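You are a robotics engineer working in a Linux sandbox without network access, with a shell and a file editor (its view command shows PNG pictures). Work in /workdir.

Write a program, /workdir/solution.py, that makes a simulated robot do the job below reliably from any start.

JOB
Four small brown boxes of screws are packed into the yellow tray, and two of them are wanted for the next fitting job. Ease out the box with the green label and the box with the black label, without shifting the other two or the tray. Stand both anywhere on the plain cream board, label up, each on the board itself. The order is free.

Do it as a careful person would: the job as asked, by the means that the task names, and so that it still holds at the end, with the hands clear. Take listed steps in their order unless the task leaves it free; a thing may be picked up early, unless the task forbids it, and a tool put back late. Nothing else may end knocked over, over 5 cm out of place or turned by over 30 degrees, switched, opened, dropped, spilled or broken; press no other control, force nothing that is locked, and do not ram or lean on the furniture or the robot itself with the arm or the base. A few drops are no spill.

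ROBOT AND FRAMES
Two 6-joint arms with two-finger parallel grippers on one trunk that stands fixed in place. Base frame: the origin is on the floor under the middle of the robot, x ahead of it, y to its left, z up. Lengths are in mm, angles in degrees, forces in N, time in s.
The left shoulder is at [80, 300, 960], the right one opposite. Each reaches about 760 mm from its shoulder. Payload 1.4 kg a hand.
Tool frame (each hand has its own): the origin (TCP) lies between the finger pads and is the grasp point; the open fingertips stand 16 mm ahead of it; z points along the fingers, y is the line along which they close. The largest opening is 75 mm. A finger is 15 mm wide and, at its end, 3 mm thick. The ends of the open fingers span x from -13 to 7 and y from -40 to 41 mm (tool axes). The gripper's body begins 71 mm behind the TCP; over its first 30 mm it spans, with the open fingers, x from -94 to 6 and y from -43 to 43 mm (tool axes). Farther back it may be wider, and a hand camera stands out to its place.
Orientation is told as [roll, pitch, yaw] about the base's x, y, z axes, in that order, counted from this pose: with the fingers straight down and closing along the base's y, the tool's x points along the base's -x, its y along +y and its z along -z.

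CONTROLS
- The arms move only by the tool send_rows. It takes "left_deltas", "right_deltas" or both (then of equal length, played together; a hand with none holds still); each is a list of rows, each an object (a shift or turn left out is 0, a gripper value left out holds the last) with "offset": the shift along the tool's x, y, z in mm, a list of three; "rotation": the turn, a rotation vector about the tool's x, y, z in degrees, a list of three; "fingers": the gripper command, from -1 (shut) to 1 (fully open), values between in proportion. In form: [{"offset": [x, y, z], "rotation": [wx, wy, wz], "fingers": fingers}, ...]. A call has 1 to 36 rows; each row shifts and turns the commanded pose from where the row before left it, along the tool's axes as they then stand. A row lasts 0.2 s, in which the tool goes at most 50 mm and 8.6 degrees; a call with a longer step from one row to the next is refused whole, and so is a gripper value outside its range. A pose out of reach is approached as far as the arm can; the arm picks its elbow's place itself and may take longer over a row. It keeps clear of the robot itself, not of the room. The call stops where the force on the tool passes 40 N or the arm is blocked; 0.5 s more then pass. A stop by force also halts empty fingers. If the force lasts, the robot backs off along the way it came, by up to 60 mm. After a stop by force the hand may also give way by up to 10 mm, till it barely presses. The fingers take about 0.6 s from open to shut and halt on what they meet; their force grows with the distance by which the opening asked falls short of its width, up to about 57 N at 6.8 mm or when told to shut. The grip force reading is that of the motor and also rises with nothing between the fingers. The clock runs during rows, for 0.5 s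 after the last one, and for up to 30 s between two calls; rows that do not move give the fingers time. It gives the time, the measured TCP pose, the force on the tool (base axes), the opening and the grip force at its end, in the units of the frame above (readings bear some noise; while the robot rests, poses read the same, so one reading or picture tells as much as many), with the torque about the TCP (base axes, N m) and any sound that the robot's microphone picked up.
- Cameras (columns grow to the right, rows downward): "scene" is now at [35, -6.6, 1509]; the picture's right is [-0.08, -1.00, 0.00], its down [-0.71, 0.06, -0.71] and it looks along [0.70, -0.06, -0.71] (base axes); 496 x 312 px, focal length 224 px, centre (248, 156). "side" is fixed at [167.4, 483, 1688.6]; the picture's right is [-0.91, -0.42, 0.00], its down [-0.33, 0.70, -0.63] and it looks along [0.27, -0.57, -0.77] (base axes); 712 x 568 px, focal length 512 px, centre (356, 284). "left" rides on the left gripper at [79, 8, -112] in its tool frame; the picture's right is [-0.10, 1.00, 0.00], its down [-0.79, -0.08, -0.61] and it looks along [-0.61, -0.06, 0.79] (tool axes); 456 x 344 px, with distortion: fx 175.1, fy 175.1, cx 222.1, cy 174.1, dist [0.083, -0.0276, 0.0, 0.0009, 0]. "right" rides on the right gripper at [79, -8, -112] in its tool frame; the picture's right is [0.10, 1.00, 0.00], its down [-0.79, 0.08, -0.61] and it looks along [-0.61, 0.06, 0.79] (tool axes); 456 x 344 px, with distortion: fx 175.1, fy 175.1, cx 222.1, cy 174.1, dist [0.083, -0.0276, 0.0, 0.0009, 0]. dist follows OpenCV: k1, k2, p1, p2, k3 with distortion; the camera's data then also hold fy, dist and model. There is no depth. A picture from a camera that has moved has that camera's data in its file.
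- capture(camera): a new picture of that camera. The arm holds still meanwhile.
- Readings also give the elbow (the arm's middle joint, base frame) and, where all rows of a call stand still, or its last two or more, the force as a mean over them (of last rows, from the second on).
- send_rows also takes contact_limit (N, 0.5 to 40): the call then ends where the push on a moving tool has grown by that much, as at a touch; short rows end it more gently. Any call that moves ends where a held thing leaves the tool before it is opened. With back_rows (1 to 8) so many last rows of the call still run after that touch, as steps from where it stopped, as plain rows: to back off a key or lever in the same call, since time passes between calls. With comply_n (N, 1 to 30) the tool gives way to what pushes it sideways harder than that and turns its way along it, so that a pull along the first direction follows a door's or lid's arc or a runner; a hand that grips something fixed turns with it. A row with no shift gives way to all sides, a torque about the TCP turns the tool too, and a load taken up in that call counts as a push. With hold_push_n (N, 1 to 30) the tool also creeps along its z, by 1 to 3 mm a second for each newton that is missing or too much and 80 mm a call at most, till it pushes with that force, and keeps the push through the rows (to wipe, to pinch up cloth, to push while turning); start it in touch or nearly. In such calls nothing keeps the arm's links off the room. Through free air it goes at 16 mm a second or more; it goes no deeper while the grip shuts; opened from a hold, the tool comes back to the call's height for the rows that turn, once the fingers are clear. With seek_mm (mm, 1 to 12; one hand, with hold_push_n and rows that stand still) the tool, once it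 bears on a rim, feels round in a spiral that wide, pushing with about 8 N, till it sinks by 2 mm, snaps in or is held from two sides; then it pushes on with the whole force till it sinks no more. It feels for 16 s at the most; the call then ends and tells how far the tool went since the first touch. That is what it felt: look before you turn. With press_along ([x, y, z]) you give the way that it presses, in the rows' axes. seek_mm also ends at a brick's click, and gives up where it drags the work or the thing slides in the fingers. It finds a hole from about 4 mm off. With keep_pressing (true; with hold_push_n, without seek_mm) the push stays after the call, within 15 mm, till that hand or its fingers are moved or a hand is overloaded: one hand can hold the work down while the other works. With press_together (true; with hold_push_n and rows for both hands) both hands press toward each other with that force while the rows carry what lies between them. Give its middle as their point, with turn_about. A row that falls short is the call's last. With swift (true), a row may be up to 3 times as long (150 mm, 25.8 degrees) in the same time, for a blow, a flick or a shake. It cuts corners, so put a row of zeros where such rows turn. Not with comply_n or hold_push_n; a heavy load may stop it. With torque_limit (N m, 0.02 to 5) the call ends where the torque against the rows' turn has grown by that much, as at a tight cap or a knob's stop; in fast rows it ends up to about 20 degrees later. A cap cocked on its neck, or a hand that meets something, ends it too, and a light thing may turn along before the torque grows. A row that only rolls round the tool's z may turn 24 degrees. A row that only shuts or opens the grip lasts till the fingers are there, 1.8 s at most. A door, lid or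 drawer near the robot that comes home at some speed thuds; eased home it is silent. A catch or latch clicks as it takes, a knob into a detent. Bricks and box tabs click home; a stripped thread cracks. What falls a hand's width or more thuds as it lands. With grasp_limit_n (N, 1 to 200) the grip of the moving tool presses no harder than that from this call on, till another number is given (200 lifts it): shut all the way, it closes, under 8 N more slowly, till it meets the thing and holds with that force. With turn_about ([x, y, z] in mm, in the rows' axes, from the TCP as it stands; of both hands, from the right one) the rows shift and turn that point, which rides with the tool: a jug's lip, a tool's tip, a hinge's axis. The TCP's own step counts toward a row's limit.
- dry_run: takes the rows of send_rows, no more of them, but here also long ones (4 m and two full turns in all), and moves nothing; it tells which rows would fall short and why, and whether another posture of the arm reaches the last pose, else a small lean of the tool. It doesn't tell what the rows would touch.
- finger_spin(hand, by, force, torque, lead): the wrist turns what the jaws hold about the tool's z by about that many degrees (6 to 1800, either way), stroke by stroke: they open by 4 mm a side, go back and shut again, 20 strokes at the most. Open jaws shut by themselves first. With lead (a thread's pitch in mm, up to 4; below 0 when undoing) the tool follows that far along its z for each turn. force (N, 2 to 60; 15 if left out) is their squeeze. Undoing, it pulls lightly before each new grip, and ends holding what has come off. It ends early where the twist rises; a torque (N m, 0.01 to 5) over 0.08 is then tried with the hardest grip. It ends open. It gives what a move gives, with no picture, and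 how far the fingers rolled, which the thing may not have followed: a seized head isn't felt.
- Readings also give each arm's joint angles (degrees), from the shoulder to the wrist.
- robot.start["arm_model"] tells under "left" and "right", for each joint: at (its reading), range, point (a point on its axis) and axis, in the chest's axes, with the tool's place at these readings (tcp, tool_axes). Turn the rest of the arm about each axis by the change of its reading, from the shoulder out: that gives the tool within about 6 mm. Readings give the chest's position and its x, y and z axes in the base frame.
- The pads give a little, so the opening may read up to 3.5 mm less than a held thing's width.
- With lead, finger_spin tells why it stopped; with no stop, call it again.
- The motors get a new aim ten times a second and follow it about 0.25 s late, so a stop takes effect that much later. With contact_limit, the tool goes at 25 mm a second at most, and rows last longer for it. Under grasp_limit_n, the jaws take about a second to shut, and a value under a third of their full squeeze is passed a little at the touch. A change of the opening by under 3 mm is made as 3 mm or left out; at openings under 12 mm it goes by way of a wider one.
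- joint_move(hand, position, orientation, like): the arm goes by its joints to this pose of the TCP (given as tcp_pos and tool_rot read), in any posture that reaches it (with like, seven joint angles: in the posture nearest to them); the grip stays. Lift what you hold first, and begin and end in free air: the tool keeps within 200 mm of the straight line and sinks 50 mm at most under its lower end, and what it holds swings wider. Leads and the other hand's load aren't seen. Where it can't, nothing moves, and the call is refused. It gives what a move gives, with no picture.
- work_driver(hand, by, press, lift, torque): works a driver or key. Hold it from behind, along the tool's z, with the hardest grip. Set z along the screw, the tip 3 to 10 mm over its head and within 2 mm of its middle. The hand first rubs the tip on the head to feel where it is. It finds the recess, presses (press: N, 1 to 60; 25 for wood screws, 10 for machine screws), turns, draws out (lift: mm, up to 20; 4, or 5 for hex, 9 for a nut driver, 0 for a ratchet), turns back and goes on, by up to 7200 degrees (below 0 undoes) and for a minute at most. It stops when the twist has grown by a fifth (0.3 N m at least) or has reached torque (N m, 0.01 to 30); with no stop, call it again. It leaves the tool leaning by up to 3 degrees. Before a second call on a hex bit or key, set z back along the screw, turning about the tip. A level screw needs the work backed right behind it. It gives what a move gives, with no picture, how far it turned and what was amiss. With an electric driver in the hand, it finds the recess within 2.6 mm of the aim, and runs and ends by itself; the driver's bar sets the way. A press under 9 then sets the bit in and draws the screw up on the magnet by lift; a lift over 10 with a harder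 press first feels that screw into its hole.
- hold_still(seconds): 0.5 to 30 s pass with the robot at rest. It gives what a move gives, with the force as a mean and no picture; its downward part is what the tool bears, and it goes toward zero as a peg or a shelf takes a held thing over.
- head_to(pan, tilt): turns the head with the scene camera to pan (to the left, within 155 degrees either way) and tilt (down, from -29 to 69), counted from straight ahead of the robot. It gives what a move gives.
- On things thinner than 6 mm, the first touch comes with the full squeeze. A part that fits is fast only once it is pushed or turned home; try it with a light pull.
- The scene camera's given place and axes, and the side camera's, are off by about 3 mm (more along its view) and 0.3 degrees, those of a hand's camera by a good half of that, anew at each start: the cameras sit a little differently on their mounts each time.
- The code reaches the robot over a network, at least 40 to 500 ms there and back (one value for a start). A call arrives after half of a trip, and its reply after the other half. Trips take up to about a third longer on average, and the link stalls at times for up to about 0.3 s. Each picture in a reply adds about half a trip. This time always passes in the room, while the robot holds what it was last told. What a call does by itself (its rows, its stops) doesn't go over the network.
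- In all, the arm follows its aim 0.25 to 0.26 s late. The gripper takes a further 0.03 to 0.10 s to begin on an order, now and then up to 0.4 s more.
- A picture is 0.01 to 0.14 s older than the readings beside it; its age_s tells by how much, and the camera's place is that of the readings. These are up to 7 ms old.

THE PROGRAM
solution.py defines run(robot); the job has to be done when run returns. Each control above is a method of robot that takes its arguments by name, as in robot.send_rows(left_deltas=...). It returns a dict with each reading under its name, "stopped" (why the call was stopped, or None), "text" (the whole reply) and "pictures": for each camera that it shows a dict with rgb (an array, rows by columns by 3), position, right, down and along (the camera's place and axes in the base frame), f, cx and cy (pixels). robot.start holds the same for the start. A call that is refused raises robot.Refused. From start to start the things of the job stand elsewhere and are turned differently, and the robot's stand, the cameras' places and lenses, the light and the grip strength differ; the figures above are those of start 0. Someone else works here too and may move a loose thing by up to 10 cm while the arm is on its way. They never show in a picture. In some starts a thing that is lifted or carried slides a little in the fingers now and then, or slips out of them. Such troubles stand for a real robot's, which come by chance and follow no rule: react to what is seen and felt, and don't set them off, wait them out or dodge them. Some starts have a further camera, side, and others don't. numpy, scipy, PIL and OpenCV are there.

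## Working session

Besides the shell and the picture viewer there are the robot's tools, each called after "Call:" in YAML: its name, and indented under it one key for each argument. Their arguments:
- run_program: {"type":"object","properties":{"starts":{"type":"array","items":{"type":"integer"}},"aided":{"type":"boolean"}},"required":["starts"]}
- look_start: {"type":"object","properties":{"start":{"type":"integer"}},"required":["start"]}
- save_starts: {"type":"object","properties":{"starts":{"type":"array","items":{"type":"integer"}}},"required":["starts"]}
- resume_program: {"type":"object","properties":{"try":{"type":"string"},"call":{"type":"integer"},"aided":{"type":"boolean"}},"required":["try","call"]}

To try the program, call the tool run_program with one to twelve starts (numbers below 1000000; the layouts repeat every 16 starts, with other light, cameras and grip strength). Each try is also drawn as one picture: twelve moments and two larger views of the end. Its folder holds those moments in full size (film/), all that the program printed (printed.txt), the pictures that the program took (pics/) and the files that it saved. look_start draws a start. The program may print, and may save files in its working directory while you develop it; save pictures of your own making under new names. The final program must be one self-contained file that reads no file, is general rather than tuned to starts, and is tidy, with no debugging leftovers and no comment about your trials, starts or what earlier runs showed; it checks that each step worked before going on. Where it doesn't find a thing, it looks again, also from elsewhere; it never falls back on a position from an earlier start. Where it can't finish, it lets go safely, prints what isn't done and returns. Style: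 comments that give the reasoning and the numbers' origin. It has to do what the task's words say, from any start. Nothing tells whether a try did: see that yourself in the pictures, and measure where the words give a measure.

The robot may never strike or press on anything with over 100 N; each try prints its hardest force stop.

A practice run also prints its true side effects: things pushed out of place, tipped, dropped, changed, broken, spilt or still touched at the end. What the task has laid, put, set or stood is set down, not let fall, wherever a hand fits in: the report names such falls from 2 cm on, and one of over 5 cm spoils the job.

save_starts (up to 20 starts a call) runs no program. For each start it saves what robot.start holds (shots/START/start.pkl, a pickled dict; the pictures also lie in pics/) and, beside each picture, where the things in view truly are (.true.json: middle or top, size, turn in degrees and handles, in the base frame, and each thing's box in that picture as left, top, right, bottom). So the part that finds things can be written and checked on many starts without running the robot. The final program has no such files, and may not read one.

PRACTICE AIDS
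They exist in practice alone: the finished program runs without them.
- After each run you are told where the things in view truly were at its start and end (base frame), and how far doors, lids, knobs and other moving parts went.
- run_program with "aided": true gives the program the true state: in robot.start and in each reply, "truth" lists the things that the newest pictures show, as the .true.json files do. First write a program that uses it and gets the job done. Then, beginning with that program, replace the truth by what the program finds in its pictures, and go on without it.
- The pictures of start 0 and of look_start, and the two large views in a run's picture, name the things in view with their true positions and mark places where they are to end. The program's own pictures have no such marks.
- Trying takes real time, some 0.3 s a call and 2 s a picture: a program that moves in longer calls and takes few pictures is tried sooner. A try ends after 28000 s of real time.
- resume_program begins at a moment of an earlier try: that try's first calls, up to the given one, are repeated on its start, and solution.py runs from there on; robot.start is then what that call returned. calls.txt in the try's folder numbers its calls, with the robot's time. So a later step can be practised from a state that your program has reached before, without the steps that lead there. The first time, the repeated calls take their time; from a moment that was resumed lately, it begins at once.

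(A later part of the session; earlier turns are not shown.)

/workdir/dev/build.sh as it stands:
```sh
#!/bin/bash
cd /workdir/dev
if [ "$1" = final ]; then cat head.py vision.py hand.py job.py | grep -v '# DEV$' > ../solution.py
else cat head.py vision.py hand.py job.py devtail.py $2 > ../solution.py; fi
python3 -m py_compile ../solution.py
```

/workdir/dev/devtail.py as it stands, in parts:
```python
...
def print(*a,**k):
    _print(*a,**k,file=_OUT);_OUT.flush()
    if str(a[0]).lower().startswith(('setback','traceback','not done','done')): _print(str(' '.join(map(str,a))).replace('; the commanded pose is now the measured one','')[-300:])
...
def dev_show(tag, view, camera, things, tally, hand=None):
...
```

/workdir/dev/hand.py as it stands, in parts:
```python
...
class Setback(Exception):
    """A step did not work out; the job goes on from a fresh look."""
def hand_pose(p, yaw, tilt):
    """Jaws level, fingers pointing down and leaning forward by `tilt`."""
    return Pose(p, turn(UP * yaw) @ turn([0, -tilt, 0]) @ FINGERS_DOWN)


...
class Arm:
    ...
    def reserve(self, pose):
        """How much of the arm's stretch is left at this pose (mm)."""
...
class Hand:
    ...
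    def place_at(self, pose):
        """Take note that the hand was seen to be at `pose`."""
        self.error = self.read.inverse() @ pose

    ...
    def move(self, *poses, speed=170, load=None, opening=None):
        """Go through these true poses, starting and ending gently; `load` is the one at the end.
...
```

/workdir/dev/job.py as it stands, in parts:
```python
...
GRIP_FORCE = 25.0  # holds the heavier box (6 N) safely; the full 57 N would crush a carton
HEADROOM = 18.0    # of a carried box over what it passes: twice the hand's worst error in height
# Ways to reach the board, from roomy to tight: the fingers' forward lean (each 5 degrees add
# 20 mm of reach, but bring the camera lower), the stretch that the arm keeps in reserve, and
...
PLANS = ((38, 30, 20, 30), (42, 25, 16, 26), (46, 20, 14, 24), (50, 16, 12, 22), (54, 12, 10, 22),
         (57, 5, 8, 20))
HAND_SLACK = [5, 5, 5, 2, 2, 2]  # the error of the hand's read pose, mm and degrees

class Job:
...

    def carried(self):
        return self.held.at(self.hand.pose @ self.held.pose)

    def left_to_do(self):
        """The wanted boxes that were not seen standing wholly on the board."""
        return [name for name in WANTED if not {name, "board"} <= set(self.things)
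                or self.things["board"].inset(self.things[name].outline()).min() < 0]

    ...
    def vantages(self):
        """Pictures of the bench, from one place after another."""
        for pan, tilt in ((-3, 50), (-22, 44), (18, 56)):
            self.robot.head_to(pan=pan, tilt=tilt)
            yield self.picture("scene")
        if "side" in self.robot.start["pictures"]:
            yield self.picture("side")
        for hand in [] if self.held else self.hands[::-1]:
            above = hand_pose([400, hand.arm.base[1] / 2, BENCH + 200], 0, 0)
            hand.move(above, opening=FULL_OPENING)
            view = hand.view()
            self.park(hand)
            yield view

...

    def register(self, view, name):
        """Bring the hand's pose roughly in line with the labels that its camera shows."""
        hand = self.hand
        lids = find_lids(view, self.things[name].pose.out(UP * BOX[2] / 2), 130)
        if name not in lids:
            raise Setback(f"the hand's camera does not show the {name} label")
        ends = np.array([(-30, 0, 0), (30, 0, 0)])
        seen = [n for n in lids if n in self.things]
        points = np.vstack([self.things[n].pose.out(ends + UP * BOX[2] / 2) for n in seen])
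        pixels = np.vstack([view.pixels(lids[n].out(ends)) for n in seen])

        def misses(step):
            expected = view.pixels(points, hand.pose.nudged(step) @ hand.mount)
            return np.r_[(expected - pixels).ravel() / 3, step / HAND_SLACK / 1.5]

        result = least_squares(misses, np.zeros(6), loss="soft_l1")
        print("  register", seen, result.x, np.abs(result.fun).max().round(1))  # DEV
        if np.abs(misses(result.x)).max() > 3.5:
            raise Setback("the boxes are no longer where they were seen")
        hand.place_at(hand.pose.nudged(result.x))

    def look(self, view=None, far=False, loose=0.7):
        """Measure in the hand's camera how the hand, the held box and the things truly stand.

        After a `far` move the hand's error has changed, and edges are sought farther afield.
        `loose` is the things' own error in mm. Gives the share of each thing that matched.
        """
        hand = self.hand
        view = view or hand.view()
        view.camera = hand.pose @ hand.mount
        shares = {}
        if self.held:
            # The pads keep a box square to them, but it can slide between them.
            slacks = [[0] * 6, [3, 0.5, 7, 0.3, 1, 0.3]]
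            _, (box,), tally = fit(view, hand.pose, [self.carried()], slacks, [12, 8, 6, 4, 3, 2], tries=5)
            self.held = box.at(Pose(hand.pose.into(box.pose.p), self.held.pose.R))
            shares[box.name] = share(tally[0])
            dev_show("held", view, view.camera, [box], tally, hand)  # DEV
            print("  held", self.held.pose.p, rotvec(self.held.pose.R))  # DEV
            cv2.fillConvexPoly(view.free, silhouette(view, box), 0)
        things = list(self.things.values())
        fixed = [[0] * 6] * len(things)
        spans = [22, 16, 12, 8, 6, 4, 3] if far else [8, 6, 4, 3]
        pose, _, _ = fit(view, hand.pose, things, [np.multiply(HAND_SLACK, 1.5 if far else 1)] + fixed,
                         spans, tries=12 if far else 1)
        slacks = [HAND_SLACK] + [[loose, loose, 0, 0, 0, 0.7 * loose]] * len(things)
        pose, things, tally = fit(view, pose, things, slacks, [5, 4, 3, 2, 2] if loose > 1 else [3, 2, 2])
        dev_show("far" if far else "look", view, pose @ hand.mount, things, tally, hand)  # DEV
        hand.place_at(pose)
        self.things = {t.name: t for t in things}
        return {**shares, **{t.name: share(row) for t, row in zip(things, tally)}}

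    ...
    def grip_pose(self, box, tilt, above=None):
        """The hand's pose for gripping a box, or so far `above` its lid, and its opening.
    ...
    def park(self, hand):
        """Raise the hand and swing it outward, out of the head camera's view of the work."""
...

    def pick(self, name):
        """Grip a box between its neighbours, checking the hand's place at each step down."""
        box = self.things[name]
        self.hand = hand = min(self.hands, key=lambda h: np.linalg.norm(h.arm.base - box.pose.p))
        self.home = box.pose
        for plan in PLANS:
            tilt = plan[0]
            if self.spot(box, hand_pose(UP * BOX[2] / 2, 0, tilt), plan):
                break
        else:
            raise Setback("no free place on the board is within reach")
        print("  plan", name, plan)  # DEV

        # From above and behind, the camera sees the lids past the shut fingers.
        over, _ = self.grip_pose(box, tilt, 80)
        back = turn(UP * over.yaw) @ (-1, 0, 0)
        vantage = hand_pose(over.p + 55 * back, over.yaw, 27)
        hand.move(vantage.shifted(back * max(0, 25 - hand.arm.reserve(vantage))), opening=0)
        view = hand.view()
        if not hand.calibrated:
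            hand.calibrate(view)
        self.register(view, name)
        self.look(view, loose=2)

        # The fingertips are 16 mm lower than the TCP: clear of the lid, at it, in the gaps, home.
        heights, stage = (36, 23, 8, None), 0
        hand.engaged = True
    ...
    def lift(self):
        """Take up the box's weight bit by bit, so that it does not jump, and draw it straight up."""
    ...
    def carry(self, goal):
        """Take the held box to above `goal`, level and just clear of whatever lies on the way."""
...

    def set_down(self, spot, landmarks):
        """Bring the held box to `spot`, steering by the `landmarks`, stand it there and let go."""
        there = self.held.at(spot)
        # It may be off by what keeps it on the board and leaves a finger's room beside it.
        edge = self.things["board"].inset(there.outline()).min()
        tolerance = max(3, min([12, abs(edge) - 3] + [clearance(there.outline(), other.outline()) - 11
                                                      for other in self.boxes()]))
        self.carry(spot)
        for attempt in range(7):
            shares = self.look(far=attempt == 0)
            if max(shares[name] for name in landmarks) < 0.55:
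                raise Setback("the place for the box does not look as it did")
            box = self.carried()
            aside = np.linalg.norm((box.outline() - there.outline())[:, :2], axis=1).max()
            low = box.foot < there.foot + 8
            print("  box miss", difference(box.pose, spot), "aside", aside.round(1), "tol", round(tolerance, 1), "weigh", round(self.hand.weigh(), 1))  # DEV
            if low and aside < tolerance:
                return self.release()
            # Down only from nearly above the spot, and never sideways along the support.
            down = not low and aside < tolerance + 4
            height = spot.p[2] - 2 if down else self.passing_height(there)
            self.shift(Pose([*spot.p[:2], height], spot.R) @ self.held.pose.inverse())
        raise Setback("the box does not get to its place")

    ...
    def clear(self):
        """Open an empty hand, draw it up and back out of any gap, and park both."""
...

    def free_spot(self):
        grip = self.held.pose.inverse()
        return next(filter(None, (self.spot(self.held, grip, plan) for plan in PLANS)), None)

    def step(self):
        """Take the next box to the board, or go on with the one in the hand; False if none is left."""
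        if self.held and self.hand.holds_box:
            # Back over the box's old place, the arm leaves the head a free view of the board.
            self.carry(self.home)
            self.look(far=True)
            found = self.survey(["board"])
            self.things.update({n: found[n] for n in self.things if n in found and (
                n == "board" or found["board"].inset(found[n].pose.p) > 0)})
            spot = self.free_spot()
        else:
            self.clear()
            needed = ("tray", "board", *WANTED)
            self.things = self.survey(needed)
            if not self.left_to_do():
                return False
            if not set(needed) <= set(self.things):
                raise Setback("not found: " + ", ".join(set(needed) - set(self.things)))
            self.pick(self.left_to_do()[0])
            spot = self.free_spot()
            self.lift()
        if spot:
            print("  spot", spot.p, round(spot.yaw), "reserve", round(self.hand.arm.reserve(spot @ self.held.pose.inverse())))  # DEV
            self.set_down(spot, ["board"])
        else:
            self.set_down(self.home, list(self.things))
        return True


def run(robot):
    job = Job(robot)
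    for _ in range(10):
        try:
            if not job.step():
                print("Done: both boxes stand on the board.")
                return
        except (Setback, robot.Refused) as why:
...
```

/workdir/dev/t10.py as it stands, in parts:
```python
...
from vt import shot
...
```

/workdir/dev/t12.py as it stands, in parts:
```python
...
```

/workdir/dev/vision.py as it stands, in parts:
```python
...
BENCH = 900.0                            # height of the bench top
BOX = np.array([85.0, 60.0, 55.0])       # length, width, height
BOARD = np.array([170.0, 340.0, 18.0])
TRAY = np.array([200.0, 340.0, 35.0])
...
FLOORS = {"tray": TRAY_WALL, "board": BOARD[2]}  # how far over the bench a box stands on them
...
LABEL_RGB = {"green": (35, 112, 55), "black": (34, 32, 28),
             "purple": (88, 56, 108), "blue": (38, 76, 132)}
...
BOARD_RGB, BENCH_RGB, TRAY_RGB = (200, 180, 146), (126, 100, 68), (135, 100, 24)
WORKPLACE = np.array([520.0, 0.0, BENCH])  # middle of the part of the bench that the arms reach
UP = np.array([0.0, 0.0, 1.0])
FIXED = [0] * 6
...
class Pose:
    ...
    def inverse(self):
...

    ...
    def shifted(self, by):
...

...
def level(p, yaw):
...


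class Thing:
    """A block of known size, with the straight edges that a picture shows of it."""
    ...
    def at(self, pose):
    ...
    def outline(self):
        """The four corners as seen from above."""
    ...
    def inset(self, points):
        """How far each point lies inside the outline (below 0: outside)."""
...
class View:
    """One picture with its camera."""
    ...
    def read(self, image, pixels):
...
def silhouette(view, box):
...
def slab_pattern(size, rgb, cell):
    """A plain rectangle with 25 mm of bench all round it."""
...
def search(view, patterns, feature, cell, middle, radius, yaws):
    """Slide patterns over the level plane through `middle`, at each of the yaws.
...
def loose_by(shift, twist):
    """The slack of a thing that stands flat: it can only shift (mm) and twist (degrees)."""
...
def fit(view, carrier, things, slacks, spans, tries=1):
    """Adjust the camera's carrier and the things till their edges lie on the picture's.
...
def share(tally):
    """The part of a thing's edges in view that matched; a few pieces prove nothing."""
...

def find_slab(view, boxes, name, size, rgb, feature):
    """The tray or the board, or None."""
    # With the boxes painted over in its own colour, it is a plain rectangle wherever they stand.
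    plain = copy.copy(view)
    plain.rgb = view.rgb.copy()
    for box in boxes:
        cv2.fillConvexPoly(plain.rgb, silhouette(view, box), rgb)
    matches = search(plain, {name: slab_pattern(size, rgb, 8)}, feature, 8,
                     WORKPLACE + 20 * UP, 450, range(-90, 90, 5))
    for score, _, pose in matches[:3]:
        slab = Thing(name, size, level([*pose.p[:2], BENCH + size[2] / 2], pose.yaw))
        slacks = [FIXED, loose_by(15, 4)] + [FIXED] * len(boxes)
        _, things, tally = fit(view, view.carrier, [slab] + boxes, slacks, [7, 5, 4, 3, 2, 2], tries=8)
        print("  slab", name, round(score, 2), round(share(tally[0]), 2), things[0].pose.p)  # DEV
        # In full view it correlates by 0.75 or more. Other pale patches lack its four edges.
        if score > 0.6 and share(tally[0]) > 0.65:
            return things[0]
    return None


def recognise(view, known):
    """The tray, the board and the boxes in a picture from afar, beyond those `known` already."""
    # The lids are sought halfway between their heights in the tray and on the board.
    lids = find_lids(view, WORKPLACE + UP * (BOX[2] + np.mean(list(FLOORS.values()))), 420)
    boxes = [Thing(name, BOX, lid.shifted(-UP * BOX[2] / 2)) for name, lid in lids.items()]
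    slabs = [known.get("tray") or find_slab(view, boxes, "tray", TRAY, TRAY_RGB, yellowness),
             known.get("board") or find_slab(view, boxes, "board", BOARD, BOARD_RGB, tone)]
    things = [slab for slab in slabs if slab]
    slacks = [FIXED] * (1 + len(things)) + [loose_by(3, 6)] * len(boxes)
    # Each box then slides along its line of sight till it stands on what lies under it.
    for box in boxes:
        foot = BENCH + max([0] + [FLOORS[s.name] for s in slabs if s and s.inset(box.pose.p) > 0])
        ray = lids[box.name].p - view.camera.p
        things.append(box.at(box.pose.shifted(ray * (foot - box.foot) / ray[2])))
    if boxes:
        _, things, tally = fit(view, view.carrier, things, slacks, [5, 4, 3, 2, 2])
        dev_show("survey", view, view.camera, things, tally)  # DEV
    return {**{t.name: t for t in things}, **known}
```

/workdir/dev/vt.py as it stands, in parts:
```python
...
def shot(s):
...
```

```bash
cd /workdir/dev; sed -i 's/slacks = \[FIXED, loose_by(15, 4)\]/slacks = [FIXED, loose_by(6, 3)]/; s/\[slab\] + boxes, slacks, \[7, 5, 4, 3, 2, 2\], tries=8/[slab] + boxes, slacks, [4, 3, 3, 2, 2], tries=8/' vision.py; python3 t12.py '009_start*' | cut -c1-120
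```

```text
009_start2 3 scene 5.2s t0.8/0.79 b0.93/1.0 tray:7 board:5 green:4 blue:5 purple:5 black:4
009_start2 43 scene 5.2s t0.79/0.8 b0.91/1.0 tray:7 board:5 green:5 purple:5 blue:4 black:4
009_start2 72 scene 5.2s t0.8/0.79 b0.91/1.0 tray:8 board:5 green:5 purple:5 blue:5 black:4
009_start2 119 scene 5.0s t0.79/0.8 b0.86/1.0 tray:6 board:5 green:5 purple:4 blue:4 black:5
009_start3 4 scene 5.6s t0.79/0.86 b0.93/1.0 tray:10 board:4 green:8 blue:11 purple:8 black:10
009_start3 44 scene 4.7s t0.79/0.85 b0.91/1.0 tray:9 board:4 green:6 blue:11 purple:8 black:10
009_start3 112 scene 5.0s t0.53/0.8 b0.91/1.0 board:4 green:5 purple:6
009_start3 129 scene 5.3s t0.79/0.85 b0.87/1.0 tray:9 board:4 green:6 blue:11 purple:8 black:6
009_start4 4 scene 5.4s t0.8/0.83 b0.93/1.0 tray:10 board:10 blue:7 green:8 purple:8 black:7
009_start4 48 scene 5.5s t0.8/0.9 b0.89/1.0 tray:9 board:10 blue:7 green:10 purple:8 black:7
009_start4 91 scene 5.6s t0.79/0.86 b0.83/1.0 tray:7 board:10 blue:7 green:9 purple:8 black:9
009_start4 97 scene 5.6s t0.81/0.95 b0.83/0.97 tray:11 board:11 green:10 purple:9 blue:9 black:10
009_start4 103 scene 5.4s t0.8/0.87 b0.83/1.0 tray:7 board:9 green:8 purple:7 blue:5 black:8
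009_start4 109 side 5.4s t0.7/0.89 b0.75/0.99 tray:15 board:3 purple:3 green:3 black:3
009_start5 4 scene 5.4s t0.78/0.89 b0.93/1.0 tray:11 board:9 green:9 blue:9 purple:8 black:8
009_start5 48 scene 4.9s t0.78/0.87 b0.92/1.0 tray:11 board:9 green:8 blue:9 purple:8 black:8
009_start5 94 scene 4.8s t0.78/0.89 b0.89/1.0 tray:11 board:9 green:8 blue:8 purple:8 black:8
009_start5 98 scene 5.3s t0.78/0.75 b0.88/1.0 tray:9 board:7 green:7 purple:8 blue:8 black:7
009_start6 3 scene 5.1s t0.86/0.83 b0.94/1.0 tray:2 board:4 green:4 purple:4 blue:4 black:4
009_start6 43 scene 5.4s t0.86/0.84 b0.92/1.0 tray:5 board:4 green:5 purple:4 blue:4 black:4
009_start6 85 scene 5.1s t0.86/0.87 b0.87/1.0 tray:5 board:4 green:5 blue:4 purple:4 black:4
009_start7 4 scene 4.9s t0.84/0.82 b0.93/0.98 tray:2 board:3 green:5 purple:5 blue:6 black:5
009_start7 48 scene 4.6s t0.83/0.88 b0.91/0.98 tray:2 board:3 green:4 purple:5 blue:6 black:5
009_start7 94 scene 5.2s t0.83/0.9 b0.85/1.0 tray:2 board:3 green:4 blue:6 purple:5 black:4
009_start8 4 scene 4.8s t0.82/0.78 b0.94/1.0 tray:3 board:5 green:1 blue:1 purple:2 black:1
009_start8 47 scene 5.3s t0.82/0.78 b0.91/1.0 tray:2 board:5 green:3 blue:1 purple:2 black:1
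009_start8 90 scene 4.7s t0.82/0.78 b0.85/1.0 tray:1 board:5 green:3 blue:1 purple:2 black:3
009_start8 98 scene 4.7s t0.81/0.9 b0.85/0.96 tray:2 board:7 green:5 purple:3 blue:1 black:4
009_start8 102 scene 5.2s t0.8/0.78 b0.84/1.0 tray:3 board:3 blue:1 green:2 purple:1 black:2
009_start8 108 side 5.3s t0.51/0.79 b0.83/0.99 board:1 blue:3 green:2 black:2 purple:4
009_start9 3 scene 4.9s t0.81/0.8 b0.93/1.0 tray:3 board:1 green:0 purple:0 blue:0 black:0
009_start9 46 scene 5.5s t0.81/0.77 b0.92/1.0 tray:4 board:1 green:1 purple:0 blue:0 black:0
009_start9 89 scene 4.6s t0.8/0.81 b0.89/1.0 tray:3 board:1 green:1 purple:0 blue:0 black:1
```

```bash
cd /workdir/dev; python3 - <<'E'
s=open('job.py').read()
def rep(a,b):
    global s
    assert s.count(a)==1,(s.count(a),a)
    s=s.replace(a,b)
rep('''HEADROOM = 18.0    # of a carried box over what it passes: twice the hand's worst error in height
''','''HEADROOM = 25.0    # under a carried box: the arm may sag by 10 mm, and the box slide as far
''')
rep('''    def carried(self):''','''    def group(self, support):
        """The names of the tray or the board and of the boxes that stand there."""
        return [name for name, t in self.things.items() if self.things[support].inset(t.pose.p) > 0]

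    def carried(self):''')
a=s.index('        for hand in [] if self.held else');b=s.index('    def register')
s=s[:a]+'''        for self.hand in [] if self.held else self.hands:
            self.hand.move(hand_pose([400, self.hand.arm.base[1] / 2, BENCH + 200], 0, 0), opening=0)
            view = self.hand.view()
            if self.things:
                self.look(view, far=True)
            self.park(self.hand)
            yield view

    def survey(self, keep=()):
        """Find the things afresh, but for those to `keep`, and look on till all six are seen."""
        self.things = {name: self.things[name] for name in keep}
        for view in self.vantages():
            self.things = recognise(view, self.things)
            if self.held:
                self.things.pop(self.held.name, None)
            if len(self.things) + bool(self.held) == len(FLOORS) + len(LABEL_RGB):
                break

'''+s[b:]
rep('''        view.camera = hand.pose @ hand.mount
        shares = {}''','''        view.camera = hand.pose @ hand.mount
        shares = {}''')
rep("slacks = [[0] * 6, [3, 0.5, 7, 0.3, 1, 0.3]]","slacks = [FIXED, [3, 0.5, 7, 0.3, 1, 0.3]]")
rep('''        fixed = [[0] * 6] * len(things)
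        spans = [22, 16, 12, 8, 6, 4, 3] if far else [8, 6, 4, 3]
        pose, _, _ = fit(view, hand.pose, things, [np.multiply(HAND_SLACK, 1.5 if far else 1)] + fixed,
                         spans, tries=12 if far else 1)
        slacks = [HAND_SLACK] + [[loose, loose, 0, 0, 0, 0.7 * loose]] * len(things)
''','''        slacks = [np.multiply(HAND_SLACK, 1.5 if far else 1)] + [FIXED] * len(things)
        spans = [22, 16, 12, 8, 6, 4, 3] if far else [8, 6, 4, 3]
        pose, _, _ = fit(view, hand.pose, things, slacks, spans, tries=12 if far else 1)
        slacks = [HAND_SLACK] + [loose_by(loose, 0.7 * loose)] * len(things)
''')
rep('''        hand.place_at(pose)
        self.things =''','''        hand.place_at(pose)
        view.camera = pose @ hand.mount
        self.things =''')
rep('''            if self.spot(box, hand_pose(UP * BOX[2] / 2, 0, tilt), plan):
                break
        else:
            raise Setback("no free place on the board is within reach")''','''            over, _ = self.grip_pose(box, tilt, 80)
            if hand.arm.reserve(over) > plan[1] and self.spot(box, hand_pose(UP * BOX[2] / 2, 0, tilt), plan):
                break
        else:
            raise Setback(f"the {name} box and a free place on the board are not both within reach")''')
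rep('''        over, _ = self.grip_pose(box, tilt, 80)
        back =''','''        back =''')
rep('''    def set_down(self, spot, landmarks):
        """Bring the held box to `spot`, steering by the `landmarks`, stand it there and let go."""''','''    def set_down(self, spot, support):
        """Bring the held box to `spot` on the board or in the tray, stand it there and let go."""''')
rep('''        # It may be off by what keeps it on the board and leaves a finger's room beside it.
        edge = self.things["board"].inset(there.outline()).min()
        tolerance = max(3, min([12, abs(edge) - 3] +''','''        # It may be off by what keeps it on its support and leaves a finger's room beside it.
        edge = self.things[support].inset(there.outline()).min()
        tolerance = max(3, min([12, edge - 3] +''')
rep('''            shares = self.look(far=attempt == 0)
            if max(shares[name] for name in landmarks) < 0.55:
                raise Setback("the place for the box does not look as it did")''','''            shares = self.look() if attempt else self.look(far=True, loose=2)
            if max(shares[name] for name in self.group(support)) < 0.55:
                raise Setback(f"the {support} is no longer where it was seen")''')
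a=s.index('    def free_spot');
s=s[:a]+'''    def free_spot(self):
        grip = self.held.pose.inverse()
        spots = (self.spot(self.held, grip, plan) for plan in PLANS if "board" in self.things)
        return next(filter(None, spots), None)

    def step(self):
        """Take the next box to the board, or go on with the one in the hand; False if none is left."""
        if self.held and self.hand.holds_box:
            # Back over the box's old place, the arm leaves the head a free view of the board.
            self.carry(self.home)
            self.look(far=True)
            self.survey(keep=self.group("tray"))
            spot = self.free_spot()
        else:
            self.clear()
            self.survey()
            if not self.left_to_do():
                return False
            missing = {*FLOORS, *self.left_to_do()} - set(self.things)
            if missing:
                raise Setback("not found: " + ", ".join(sorted(missing)))
            self.pick(self.left_to_do()[0])
            spot = self.free_spot()
            self.lift()
        if spot:
            print("  spot", spot.p, round(spot.yaw), "reserve", round(self.hand.arm.reserve(spot @ self.held.pose.inverse())))  # DEV
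            self.set_down(spot, "board")
        else:
            self.set_down(self.home, "tray")
        return True

    def wind_up(self):
        """Put a box that is still in the hand back, or else down where it is, and draw back."""
        for way in (lambda: self.set_down(self.home, "tray"), self.release):
            if self.held and self.hand.holds_box:
                self.attempt(way)
        self.attempt(self.clear)
        self.attempt(self.survey)

    def attempt(self, action):
        """What the action returns, or None if it meets with a setback."""
        try:
            return action()
        except (Setback, self.robot.Refused) as why:
            print("Setback:", why)
            return None


def run(robot):
    job = Job(robot)
    for _ in range(ROUNDS):
        if job.attempt(job.step) is False:
            break
    else:
        job.wind_up()
    for name in job.left_to_do():
        print(f"Not done: the box with the {name} label was not seen standing on the board.")
    if not job.left_to_do():
        print("Done: both boxes stand on the board.")
'''
rep('''HAND_SLACK = [''','''ROUNDS = 9         # two boxes and a last look take three; the rest are for setbacks
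HAND_SLACK = [''')
open('job.py','w').write(s)
E
./build.sh dev; python3 t10.py | cut -c1-200
```

```text
0 4.6s tray:5 board:5 green:8 purple:7 black:8 | green 46 [500.  85.] 26 res 39 0.8s | black 46 [525.  -2.] 18 res 67 0.5s
1 5.3s tray:4 board:6 blue:6 green:6 purple:7 black:7 | green 42 [409. 106.] 34 res 66 1.3s | black 42 [432.  13.] 40 res 113 0.5s
2 5.4s tray:5 board:5 green:5 blue:5 purple:5 black:4 | green 46 [399. 163.] 54 res 53 1.6s | black 42 [435.  67.] 44 res 79 0.3s
3 4.8s tray:7 board:6 green:10 purple:9 black:11 blue:11 | green 54 [569.  74.] 21 res 28 1.1s | black 54 [597. -10.] 13 res 48 0.8s
4 4.9s board:9 green:10 purple:11 black:9 | green 46 [511.  71.] 24 res 39 0.8s | black 46 [533. -17.] 16 res 68 0.5s
5 5.4s tray:38 board:32 blue:9 green:10 purple:10 black:9 | green 54 [463. 195.] 51 res 28 1.6s | black 46 [499. 105.] 43 res 33 0.4s
6 4.7s tray:5 board:4 green:4 blue:4 purple:4 black:4 | green 46 [431. 149.] 50 res 46 1.2s | black 42 [459.  49.] 26 res 70 0.4s
7 5.6s tray:8 board:3 green:5 purple:5 black:5 blue:4 | green 54 [509. 120.] 28 res 44 1.2s | black 50 [556.  44.] 20 res 38 0.5s
8 4.7s tray:7 board:4 green:1 purple:1 black:1 | green 46 [498.  88.] 42 res 43 0.9s | black 42 [524.  -9.] 17 res 55 0.3s
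9 4.9s tray:2 board:1 green:1 blue:0 purple:1 black:0 | green 38 [398. 107.] 50 res 59 0.4s | black 38 [411.  -5.] 25 res 114 0.2s
10 5.3s tray:7 board:17 green:4 purple:4 blue:4 black:3 | green 54 [465. 177.] 50 res 40 1.7s | black 50 [497.  85.] 26 res 57 0.7s
11 4.9s tray:5 board:1 green:3 purple:3 black:3 | green 46 [521.  72.] 24 res 32 0.7s | black 46 [543. -16.] 15 res 60 0.6s
12 5.3s board:4 green:8 purple:7 black:9 | green 42 [428. 104.] 48 res 60 1.0s | black 42 [444.  -1.] 23 res 107 0.4s
13 4.8s tray:6 board:4 green:5 purple:5 black:5 | green 46 [491. 105.] 43 res 38 1.1s | black 42 [521.  13.] 34 res 51 0.3s
14 5.8s tray:4 board:404 green:23 blue:24 purple:22 black:23 | green 54 [462. 194.] 51 res 29 1.6s | black 46 [499. 105.] 43 res 33 0.4s
15 5.2s board:5 green:8 purple:8 black:8 | green 46 [487.  87.] 42 res 51 1.2s | black 42 [507. -13.] 18 res 70 0.4s
```

```bash
cd /workdir/dev; cat > t14.py <<'E'
import sys,time
import vision as V
from vt import *
log=[]
V.dev_show=lambda *a,**k:None
for s in range(16):
    d,T=shot(s)
    V.print=lambda *a,**k: log.append(f'{a[1][0]}{a[2]}/{a[3]}({np.linalg.norm(a[4]-T[a[1]].pose.p):.0f})')
    for cam in ('scene','side'):
        log.clear()
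        th=V.recognise(V.View(d['pictures'][cam]),{})
        print(s,cam,*log,' '.join(f"{n}:{np.linalg.norm(x.pose.p-T[n].pose.p):.0f}" for n,x in th.items()),flush=True)
E
python3 t14.py
```

```text
0 scene t0.62/0.72(5) b0.92/1.0(5) tray:5 board:5 green:8 purple:7 black:8
0 side t0.84/0.85(2) b0.71/0.76(1) tray:2 board:1 green:1 purple:1 blue:1 black:1
1 scene t0.86/0.84(4) b0.91/1.0(6) tray:4 board:6 blue:6 green:6 purple:7 black:7
1 side t0.8/0.66(38) b0.82/0.98(2) tray:38 board:2 blue:1 purple:2 green:1 black:1
2 scene t0.8/0.8(5) b0.79/0.99(5) tray:5 board:5 green:5 blue:5 purple:5 black:4
2 side t0.83/0.81(1) b0.9/1.0(1) tray:1 board:1 green:2 blue:2 purple:2 black:2
3 scene t0.74/0.78(7) b0.91/1.0(6) tray:7 board:6 green:10 purple:9 black:11 blue:11
3 side t0.85/0.91(11) b0.85/1.0(3) tray:11 board:3 green:5 blue:5 purple:5 black:5
4 scene t0.6/0.75(6) b0.92/1.0(9) board:9 green:10 purple:11 black:9
4 side t0.67/0.52(31) b0.87/1.0(3) board:3 purple:5 green:5 black:5
5 scene t0.79/0.84(38) b0.69/0.79(32) tray:38 board:32 blue:9 green:10 purple:10 black:9
5 side t0.8/0.86(18) b0.88/0.82(2) tray:18 board:2 green:1 blue:0 purple:2 black:1
6 scene t0.85/0.75(5) b0.87/1.0(4) tray:5 board:4 green:4 blue:4 purple:4 black:4
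6 side t0.86/0.81(3) b0.86/1.0(2) tray:3 board:2 green:3 purple:3 blue:3 black:3
7 scene t0.82/0.79(8) b0.9/0.94(3) tray:8 board:3 green:5 purple:5 black:5 blue:4
7 side t0.66/0.82(14) b0.86/0.98(4) tray:14 board:4 blue:3 purple:3 green:3 black:3
8 scene t0.61/0.7(7) b0.89/0.96(4) tray:7 board:4 green:1 purple:1 black:1
8 side t0.61/0.79(15) b0.9/0.99(1) tray:15 board:1 green:1 blue:1 black:0 purple:1
9 scene t0.81/0.81(2) b0.91/1.0(1) tray:2 board:1 green:1 blue:0 purple:1 black:0
9 side t0.87/0.92(9) b0.52/0.27(99) b0.49/0.57(391) b0.44/0.3(617) tray:9 purple:4 green:4 blue:5 black:4
10 scene t0.86/0.77(7) b0.7/0.79(17) tray:7 board:17 green:4 purple:4 blue:4 black:3
10 side t0.85/0.96(5) b0.55/0.88(4) b0.5/0.74(374) b0.49/0.41(775) tray:5 purple:4 green:4 blue:4 black:4
11 scene t0.61/0.71(5) b0.9/1.0(1) tray:5 board:1 green:3 purple:3 black:3
11 side t0.86/0.66(22) b0.84/1.0(0) tray:22 board:0 purple:1 green:0 black:1 blue:1
12 scene t0.56/0.58(29) b0.77/1.0(4) board:4 green:8 purple:7 black:9
12 side t0.84/0.62(14) b0.54/0.27(319) b0.47/0.31(146) b0.41/0.4(665) green:5 purple:4 black:5 blue:5
13 scene t0.6/0.69(6) b0.9/1.0(4) tray:6 board:4 green:5 purple:5 black:5
13 side t0.67/0.82(26) b0.87/1.0(7) tray:26 board:7 purple:5 green:5 blue:5 black:5
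14 scene t0.85/0.87(4) b0.7/0.6(25) b0.6/0.75(404) tray:4 board:404 green:23 blue:24 purple:22 black:23
14 side t0.62/0.98(6) b0.88/0.97(8) tray:6 board:8 purple:7 green:7 blue:6 black:6
15 scene t0.59/0.56(9) b0.88/1.0(5) board:5 green:8 purple:8 black:8
15 side t0.73/0.96(9) b0.9/0.76(6) tray:9 board:6 blue:2 green:2 purple:3 black:2
```

```bash
cd /workdir/dev; python3 - <<'E'
s=open('vision.py').read()
a=s.index('def find_slab');b=s.index('def recognise')
s=s[:a]+'''def find_slab(view, boxes, name):
    """The tray or the board, or None if it is not in plain view."""
    if name == "tray":
        # Its walls are yellow too, and lengthen it along the line of sight.
        sight = WORKPLACE - view.camera.p
        size, rgb, feature, least = TRAY, TRAY_RGB, yellowness, 0.7
        extent = TRAY + TRAY[2] * np.abs(sight / sight[2])
    else:
        size, rgb, feature, least, extent = BOARD, BOARD_RGB, tone, 0.85, BOARD
    # With the boxes painted over in its own colour, it is a plain rectangle wherever they stand.
    plain = copy.copy(view)
    plain.rgb = view.rgb.copy()
    for box in boxes:
        cv2.fillConvexPoly(plain.rgb, silhouette(view, box), rgb)
    matches = search(plain, {name: slab_pattern(extent, rgb, 8)}, feature, 8,
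                     WORKPLACE + BOARD[2] * UP, 450, range(-90, 90, 5))
    # Unhidden it correlates by 0.75 or more, the machines' pale tables by 0.6 at most.
    if not matches or matches[0][0] < 0.7:
        return None
    pose = matches[0][2]
    slab = Thing(name, size, level([*pose.p[:2], BENCH + size[2] / 2], pose.yaw))
    slacks = [FIXED, loose_by(6, 3)] + [FIXED] * len(boxes)
    _, things, tally = fit(view, view.carrier, [slab] + boxes, slacks, [4, 3, 3, 2, 2], tries=8)
    print("  slab", name, round(matches[0][0], 2), round(share(tally[0]), 2), things[0].pose.p, pose.p)  # DEV
    # Nearly all of the board's edges show; the tray's are partly yellow on yellow.
    return things[0] if share(tally[0]) > least else None


'''+s[b:]
s=s.replace('''    slabs = [known.get("tray") or find_slab(view, boxes, "tray", TRAY, TRAY_RGB, yellowness),
             known.get("board") or find_slab(view, boxes, "board", BOARD, BOARD_RGB, tone)]
    things = [slab for slab in slabs if slab]
    slacks = [FIXED] * (1 + len(things)) + [loose_by(3, 6)] * len(boxes)
''','''    slabs = list(filter(None, (known.get(name) or find_slab(view, boxes, name) for name in FLOORS)))
    things, slacks = list(slabs), [FIXED] * (1 + len(slabs)) + [loose_by(3, 6)] * len(boxes)
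''').replace("for s in slabs if s and s.inset","for s in slabs if s.inset")
open('vision.py','w').write(s)
E
sed -i 's/({np.linalg.norm(a\[4\]-T\[a\[1\]\].pose.p):.0f})/({np.linalg.norm((a[5]-T[a[1]].pose.p)[:2]):.0f}>{np.linalg.norm(a[4]-T[a[1]].pose.p):.0f})/' t14.py
(python3 t14.py | cut -c1-130 > /tmp/a.txt) & python3 t12.py '009_start[3458]' | cut -c1-120; wait; cat /tmp/a.txt
```

```text
009_start3 4 scene 5.4s t0.99/0.83 b0.92/1.0 tray:8 board:4 green:8 blue:11 purple:8 black:10
009_start3 44 scene 5.6s t0.99/0.82 b0.9/1.0 tray:7 board:4 green:6 blue:11 purple:8 black:10
009_start3 112 scene 4.9s b0.9/1.0 board:4 green:5 purple:6
009_start3 129 scene 5.3s t0.98/0.77 b0.87/1.0 tray:7 board:4 green:6 blue:11 purple:8 black:6
009_start4 4 scene 5.6s t0.97/0.83 b0.94/1.0 tray:10 board:10 blue:7 green:8 purple:8 black:7
009_start4 48 scene 5.5s t0.97/0.9 b0.89/1.0 tray:9 board:10 blue:7 green:10 purple:8 black:7
009_start4 91 scene 5.6s t0.97/0.86 b0.83/1.0 tray:7 board:10 blue:7 green:9 purple:8 black:9
009_start4 97 scene 5.2s t0.98/0.95 b0.83/0.97 tray:11 board:11 green:10 purple:9 blue:9 black:10
009_start4 103 scene 5.7s t0.95/0.85 b0.82/1.0 tray:6 board:9 green:8 purple:7 blue:5 black:8
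009_start4 109 side 5.1s b0.76/0.82 purple:5 green:23 black:23
009_start5 4 scene 5.6s t0.96/0.93 b0.93/1.0 tray:9 board:9 green:9 blue:9 purple:8 black:8
009_start5 48 scene 5.2s t0.96/0.8 b0.92/1.0 tray:11 board:9 green:8 blue:9 purple:8 black:8
009_start5 94 scene 5.4s t0.97/0.87 b0.89/1.0 tray:10 board:9 green:8 blue:8 purple:8 black:8
009_start5 98 scene 5.3s t0.96/0.92 b0.89/1.0 tray:8 board:7 green:7 purple:8 blue:8 black:7
009_start8 4 scene 5.5s t0.97/0.78 b0.94/1.0 tray:3 board:5 green:1 blue:1 purple:2 black:1
009_start8 47 scene 5.6s t0.98/0.78 b0.91/1.0 tray:2 board:5 green:3 blue:1 purple:2 black:1
009_start8 90 scene 5.4s t0.98/0.78 b0.85/1.0 tray:1 board:5 green:3 blue:1 purple:2 black:3
009_start8 98 scene 5.2s t0.98/0.9 b0.85/0.96 tray:2 board:7 green:5 purple:3 blue:1 black:4
009_start8 102 scene 5.3s t0.96/0.78 b0.85/1.0 tray:3 board:3 blue:1 green:2 purple:1 black:2
009_start8 108 side 5.3s b0.83/0.99 board:1 blue:3 green:2 black:2 purple:4
0 scene t0.72/0.73(4>6) b0.93/1.0(2>5) tray:6 board:5 green:8 purple:7 black:8
0 side t0.92/0.87(7>1) b0.71/0.76(9>0) tray:1 green:1 purple:1 blue:1 black:1
1 scene t0.97/0.84(12>4) b0.91/1.0(8>6) tray:4 board:6 blue:6 green:6 purple:7 black:7
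1 side t0.7/0.76(14>8) b0.82/0.98(1>2) tray:8 board:2 blue:1 purple:2 green:1 black:1
2 scene t0.96/0.82(10>5) b0.79/0.99(16>5) tray:5 board:5 green:5 blue:5 purple:5 black:4
2 side t0.9/0.81(2>1) b0.9/1.0(3>1) tray:1 board:1 green:2 blue:2 purple:2 black:2
3 scene t0.87/0.81(6>10) b0.92/1.0(9>6) tray:10 board:6 green:10 purple:9 black:11 blue:11
3 side t0.92/0.87(13>7) b0.85/1.0(6>3) tray:7 board:3 green:5 blue:5 purple:5 black:5
4 scene t0.71/0.84(15>6) b0.93/1.0(14>9) tray:6 board:9 green:7 purple:8 black:6
4 side b0.87/1.0(7>3) board:3 purple:5 green:5 black:5
5 scene t0.96/0.7(16>9) blue:13 green:13 purple:13 black:13
5 side t0.73/0.86(25>18) b0.87/0.82(3>2) tray:18 green:1 blue:0 purple:2 black:1
6 scene t0.96/0.75(6>5) b0.87/1.0(6>4) tray:5 board:4 green:4 blue:4 purple:4 black:4
6 side t0.81/0.81(8>3) b0.88/1.0(4>2) tray:3 board:2 green:3 purple:3 blue:3 black:3
7 scene t0.91/0.79(8>8) b0.9/0.94(5>3) tray:8 board:3 green:5 purple:5 black:5 blue:4
7 side b0.85/0.98(11>4) board:4 blue:5 purple:6 green:6 black:6
8 scene t0.72/0.81(7>2) b0.89/0.96(9>4) tray:2 board:4 green:1 purple:1 black:1
8 side b0.91/0.99(6>1) board:1 green:4 blue:3 black:3 purple:4
9 scene t0.97/0.81(9>2) b0.92/1.0(5>1) tray:2 board:1 green:1 blue:0 purple:1 black:0
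9 side t0.93/0.96(4>1) tray:1 purple:4 green:4 blue:5 black:4
10 scene t0.96/0.77(8>7) b0.71/0.79(12>17) tray:7 green:4 purple:4 blue:4 black:3
10 side t0.98/0.96(10>5) tray:5 purple:4 green:4 blue:4 black:4
11 scene t0.72/0.72(7>5) b0.91/1.0(5>1) tray:5 board:1 green:3 purple:3 black:3
11 side t0.92/0.91(7>3) b0.83/1.0(6>0) tray:3 board:0 purple:1 green:0 black:1 blue:1
12 scene t0.71/0.73(17>8) b0.77/1.0(6>4) tray:8 board:4 green:5 purple:5 black:6
12 side t0.91/0.78(7>2) tray:2 green:4 purple:4 black:5 blue:4
13 scene t0.72/0.75(4>7) b0.9/1.0(4>4) tray:7 board:4 green:5 purple:5 black:5
13 side b0.88/1.0(11>6) board:6 purple:8 green:8 blue:7 black:7
14 scene t0.94/0.87(10>4) b0.7/0.6(21>25) tray:4 green:3 blue:3 purple:2 black:3
14 side b0.88/0.97(6>8) board:8 purple:6 green:6 blue:6 black:6
15 scene t0.71/0.83(7>7) b0.89/1.0(9>6) tray:7 board:6 green:5 purple:5 black:5
15 side b0.9/0.76(9>6) blue:4 green:4 purple:5 black:4
```

```bash
cd /workdir/dev; python3 - <<'E'
s=open('vision.py').read()
a=s.index('    things, slacks = list(slabs)')
s=s[:a]+'''    # Each box then slides along its line of sight till it stands on what lies under it.
    # That this is the bare bench can be told only with both the tray and the board found.
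    standing = []
    for box in boxes:
        floors = [FLOORS[slab.name] for slab in slabs if slab.inset(box.pose.p) > 0]
        if floors or len(slabs) == len(FLOORS):
            ray = lids[box.name].p - view.camera.p
            rise = BENCH + max(floors, default=0) - box.foot
            standing.append(box.at(box.pose.shifted(ray * rise / ray[2])))
    things = slabs + standing
    if standing:
        slacks = [FIXED] * (1 + len(slabs)) + [loose_by(3, 6)] * len(standing)
        _, things, tally = fit(view, view.carrier, things, slacks, [5, 4, 3, 2, 2])
        dev_show("survey", view, view.camera, things, tally)  # DEV
    return {**{t.name: t for t in things}, **known}
'''
s=s.replace("# Unhidden it correlates by 0.75 or more,","# In plain view it correlates by 0.75 or more,")
open('vision.py','w').write(s)
E
./build.sh dev; python3 t12.py '009_start4' | cut -c1-120
```

```text
009_start4 4 scene 5.2s t0.97/0.83 b0.94/1.0 tray:10 board:10 blue:7 green:8 purple:8 black:7
009_start4 48 scene 5.4s t0.97/0.9 b0.89/1.0 tray:9 board:10 blue:7 green:10 purple:8 black:7
009_start4 91 scene 5.4s t0.97/0.86 b0.83/1.0 tray:7 board:10 blue:7 green:9 purple:8 black:9
009_start4 97 scene 5.5s t0.98/0.95 b0.83/0.97 tray:11 board:11 green:10 purple:9 blue:9 black:10
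009_start4 103 scene 5.2s t0.95/0.85 b0.82/1.0 tray:6 board:9 green:8 purple:7 blue:5 black:8
009_start4 109 side 5.2s b0.76/0.82 
```

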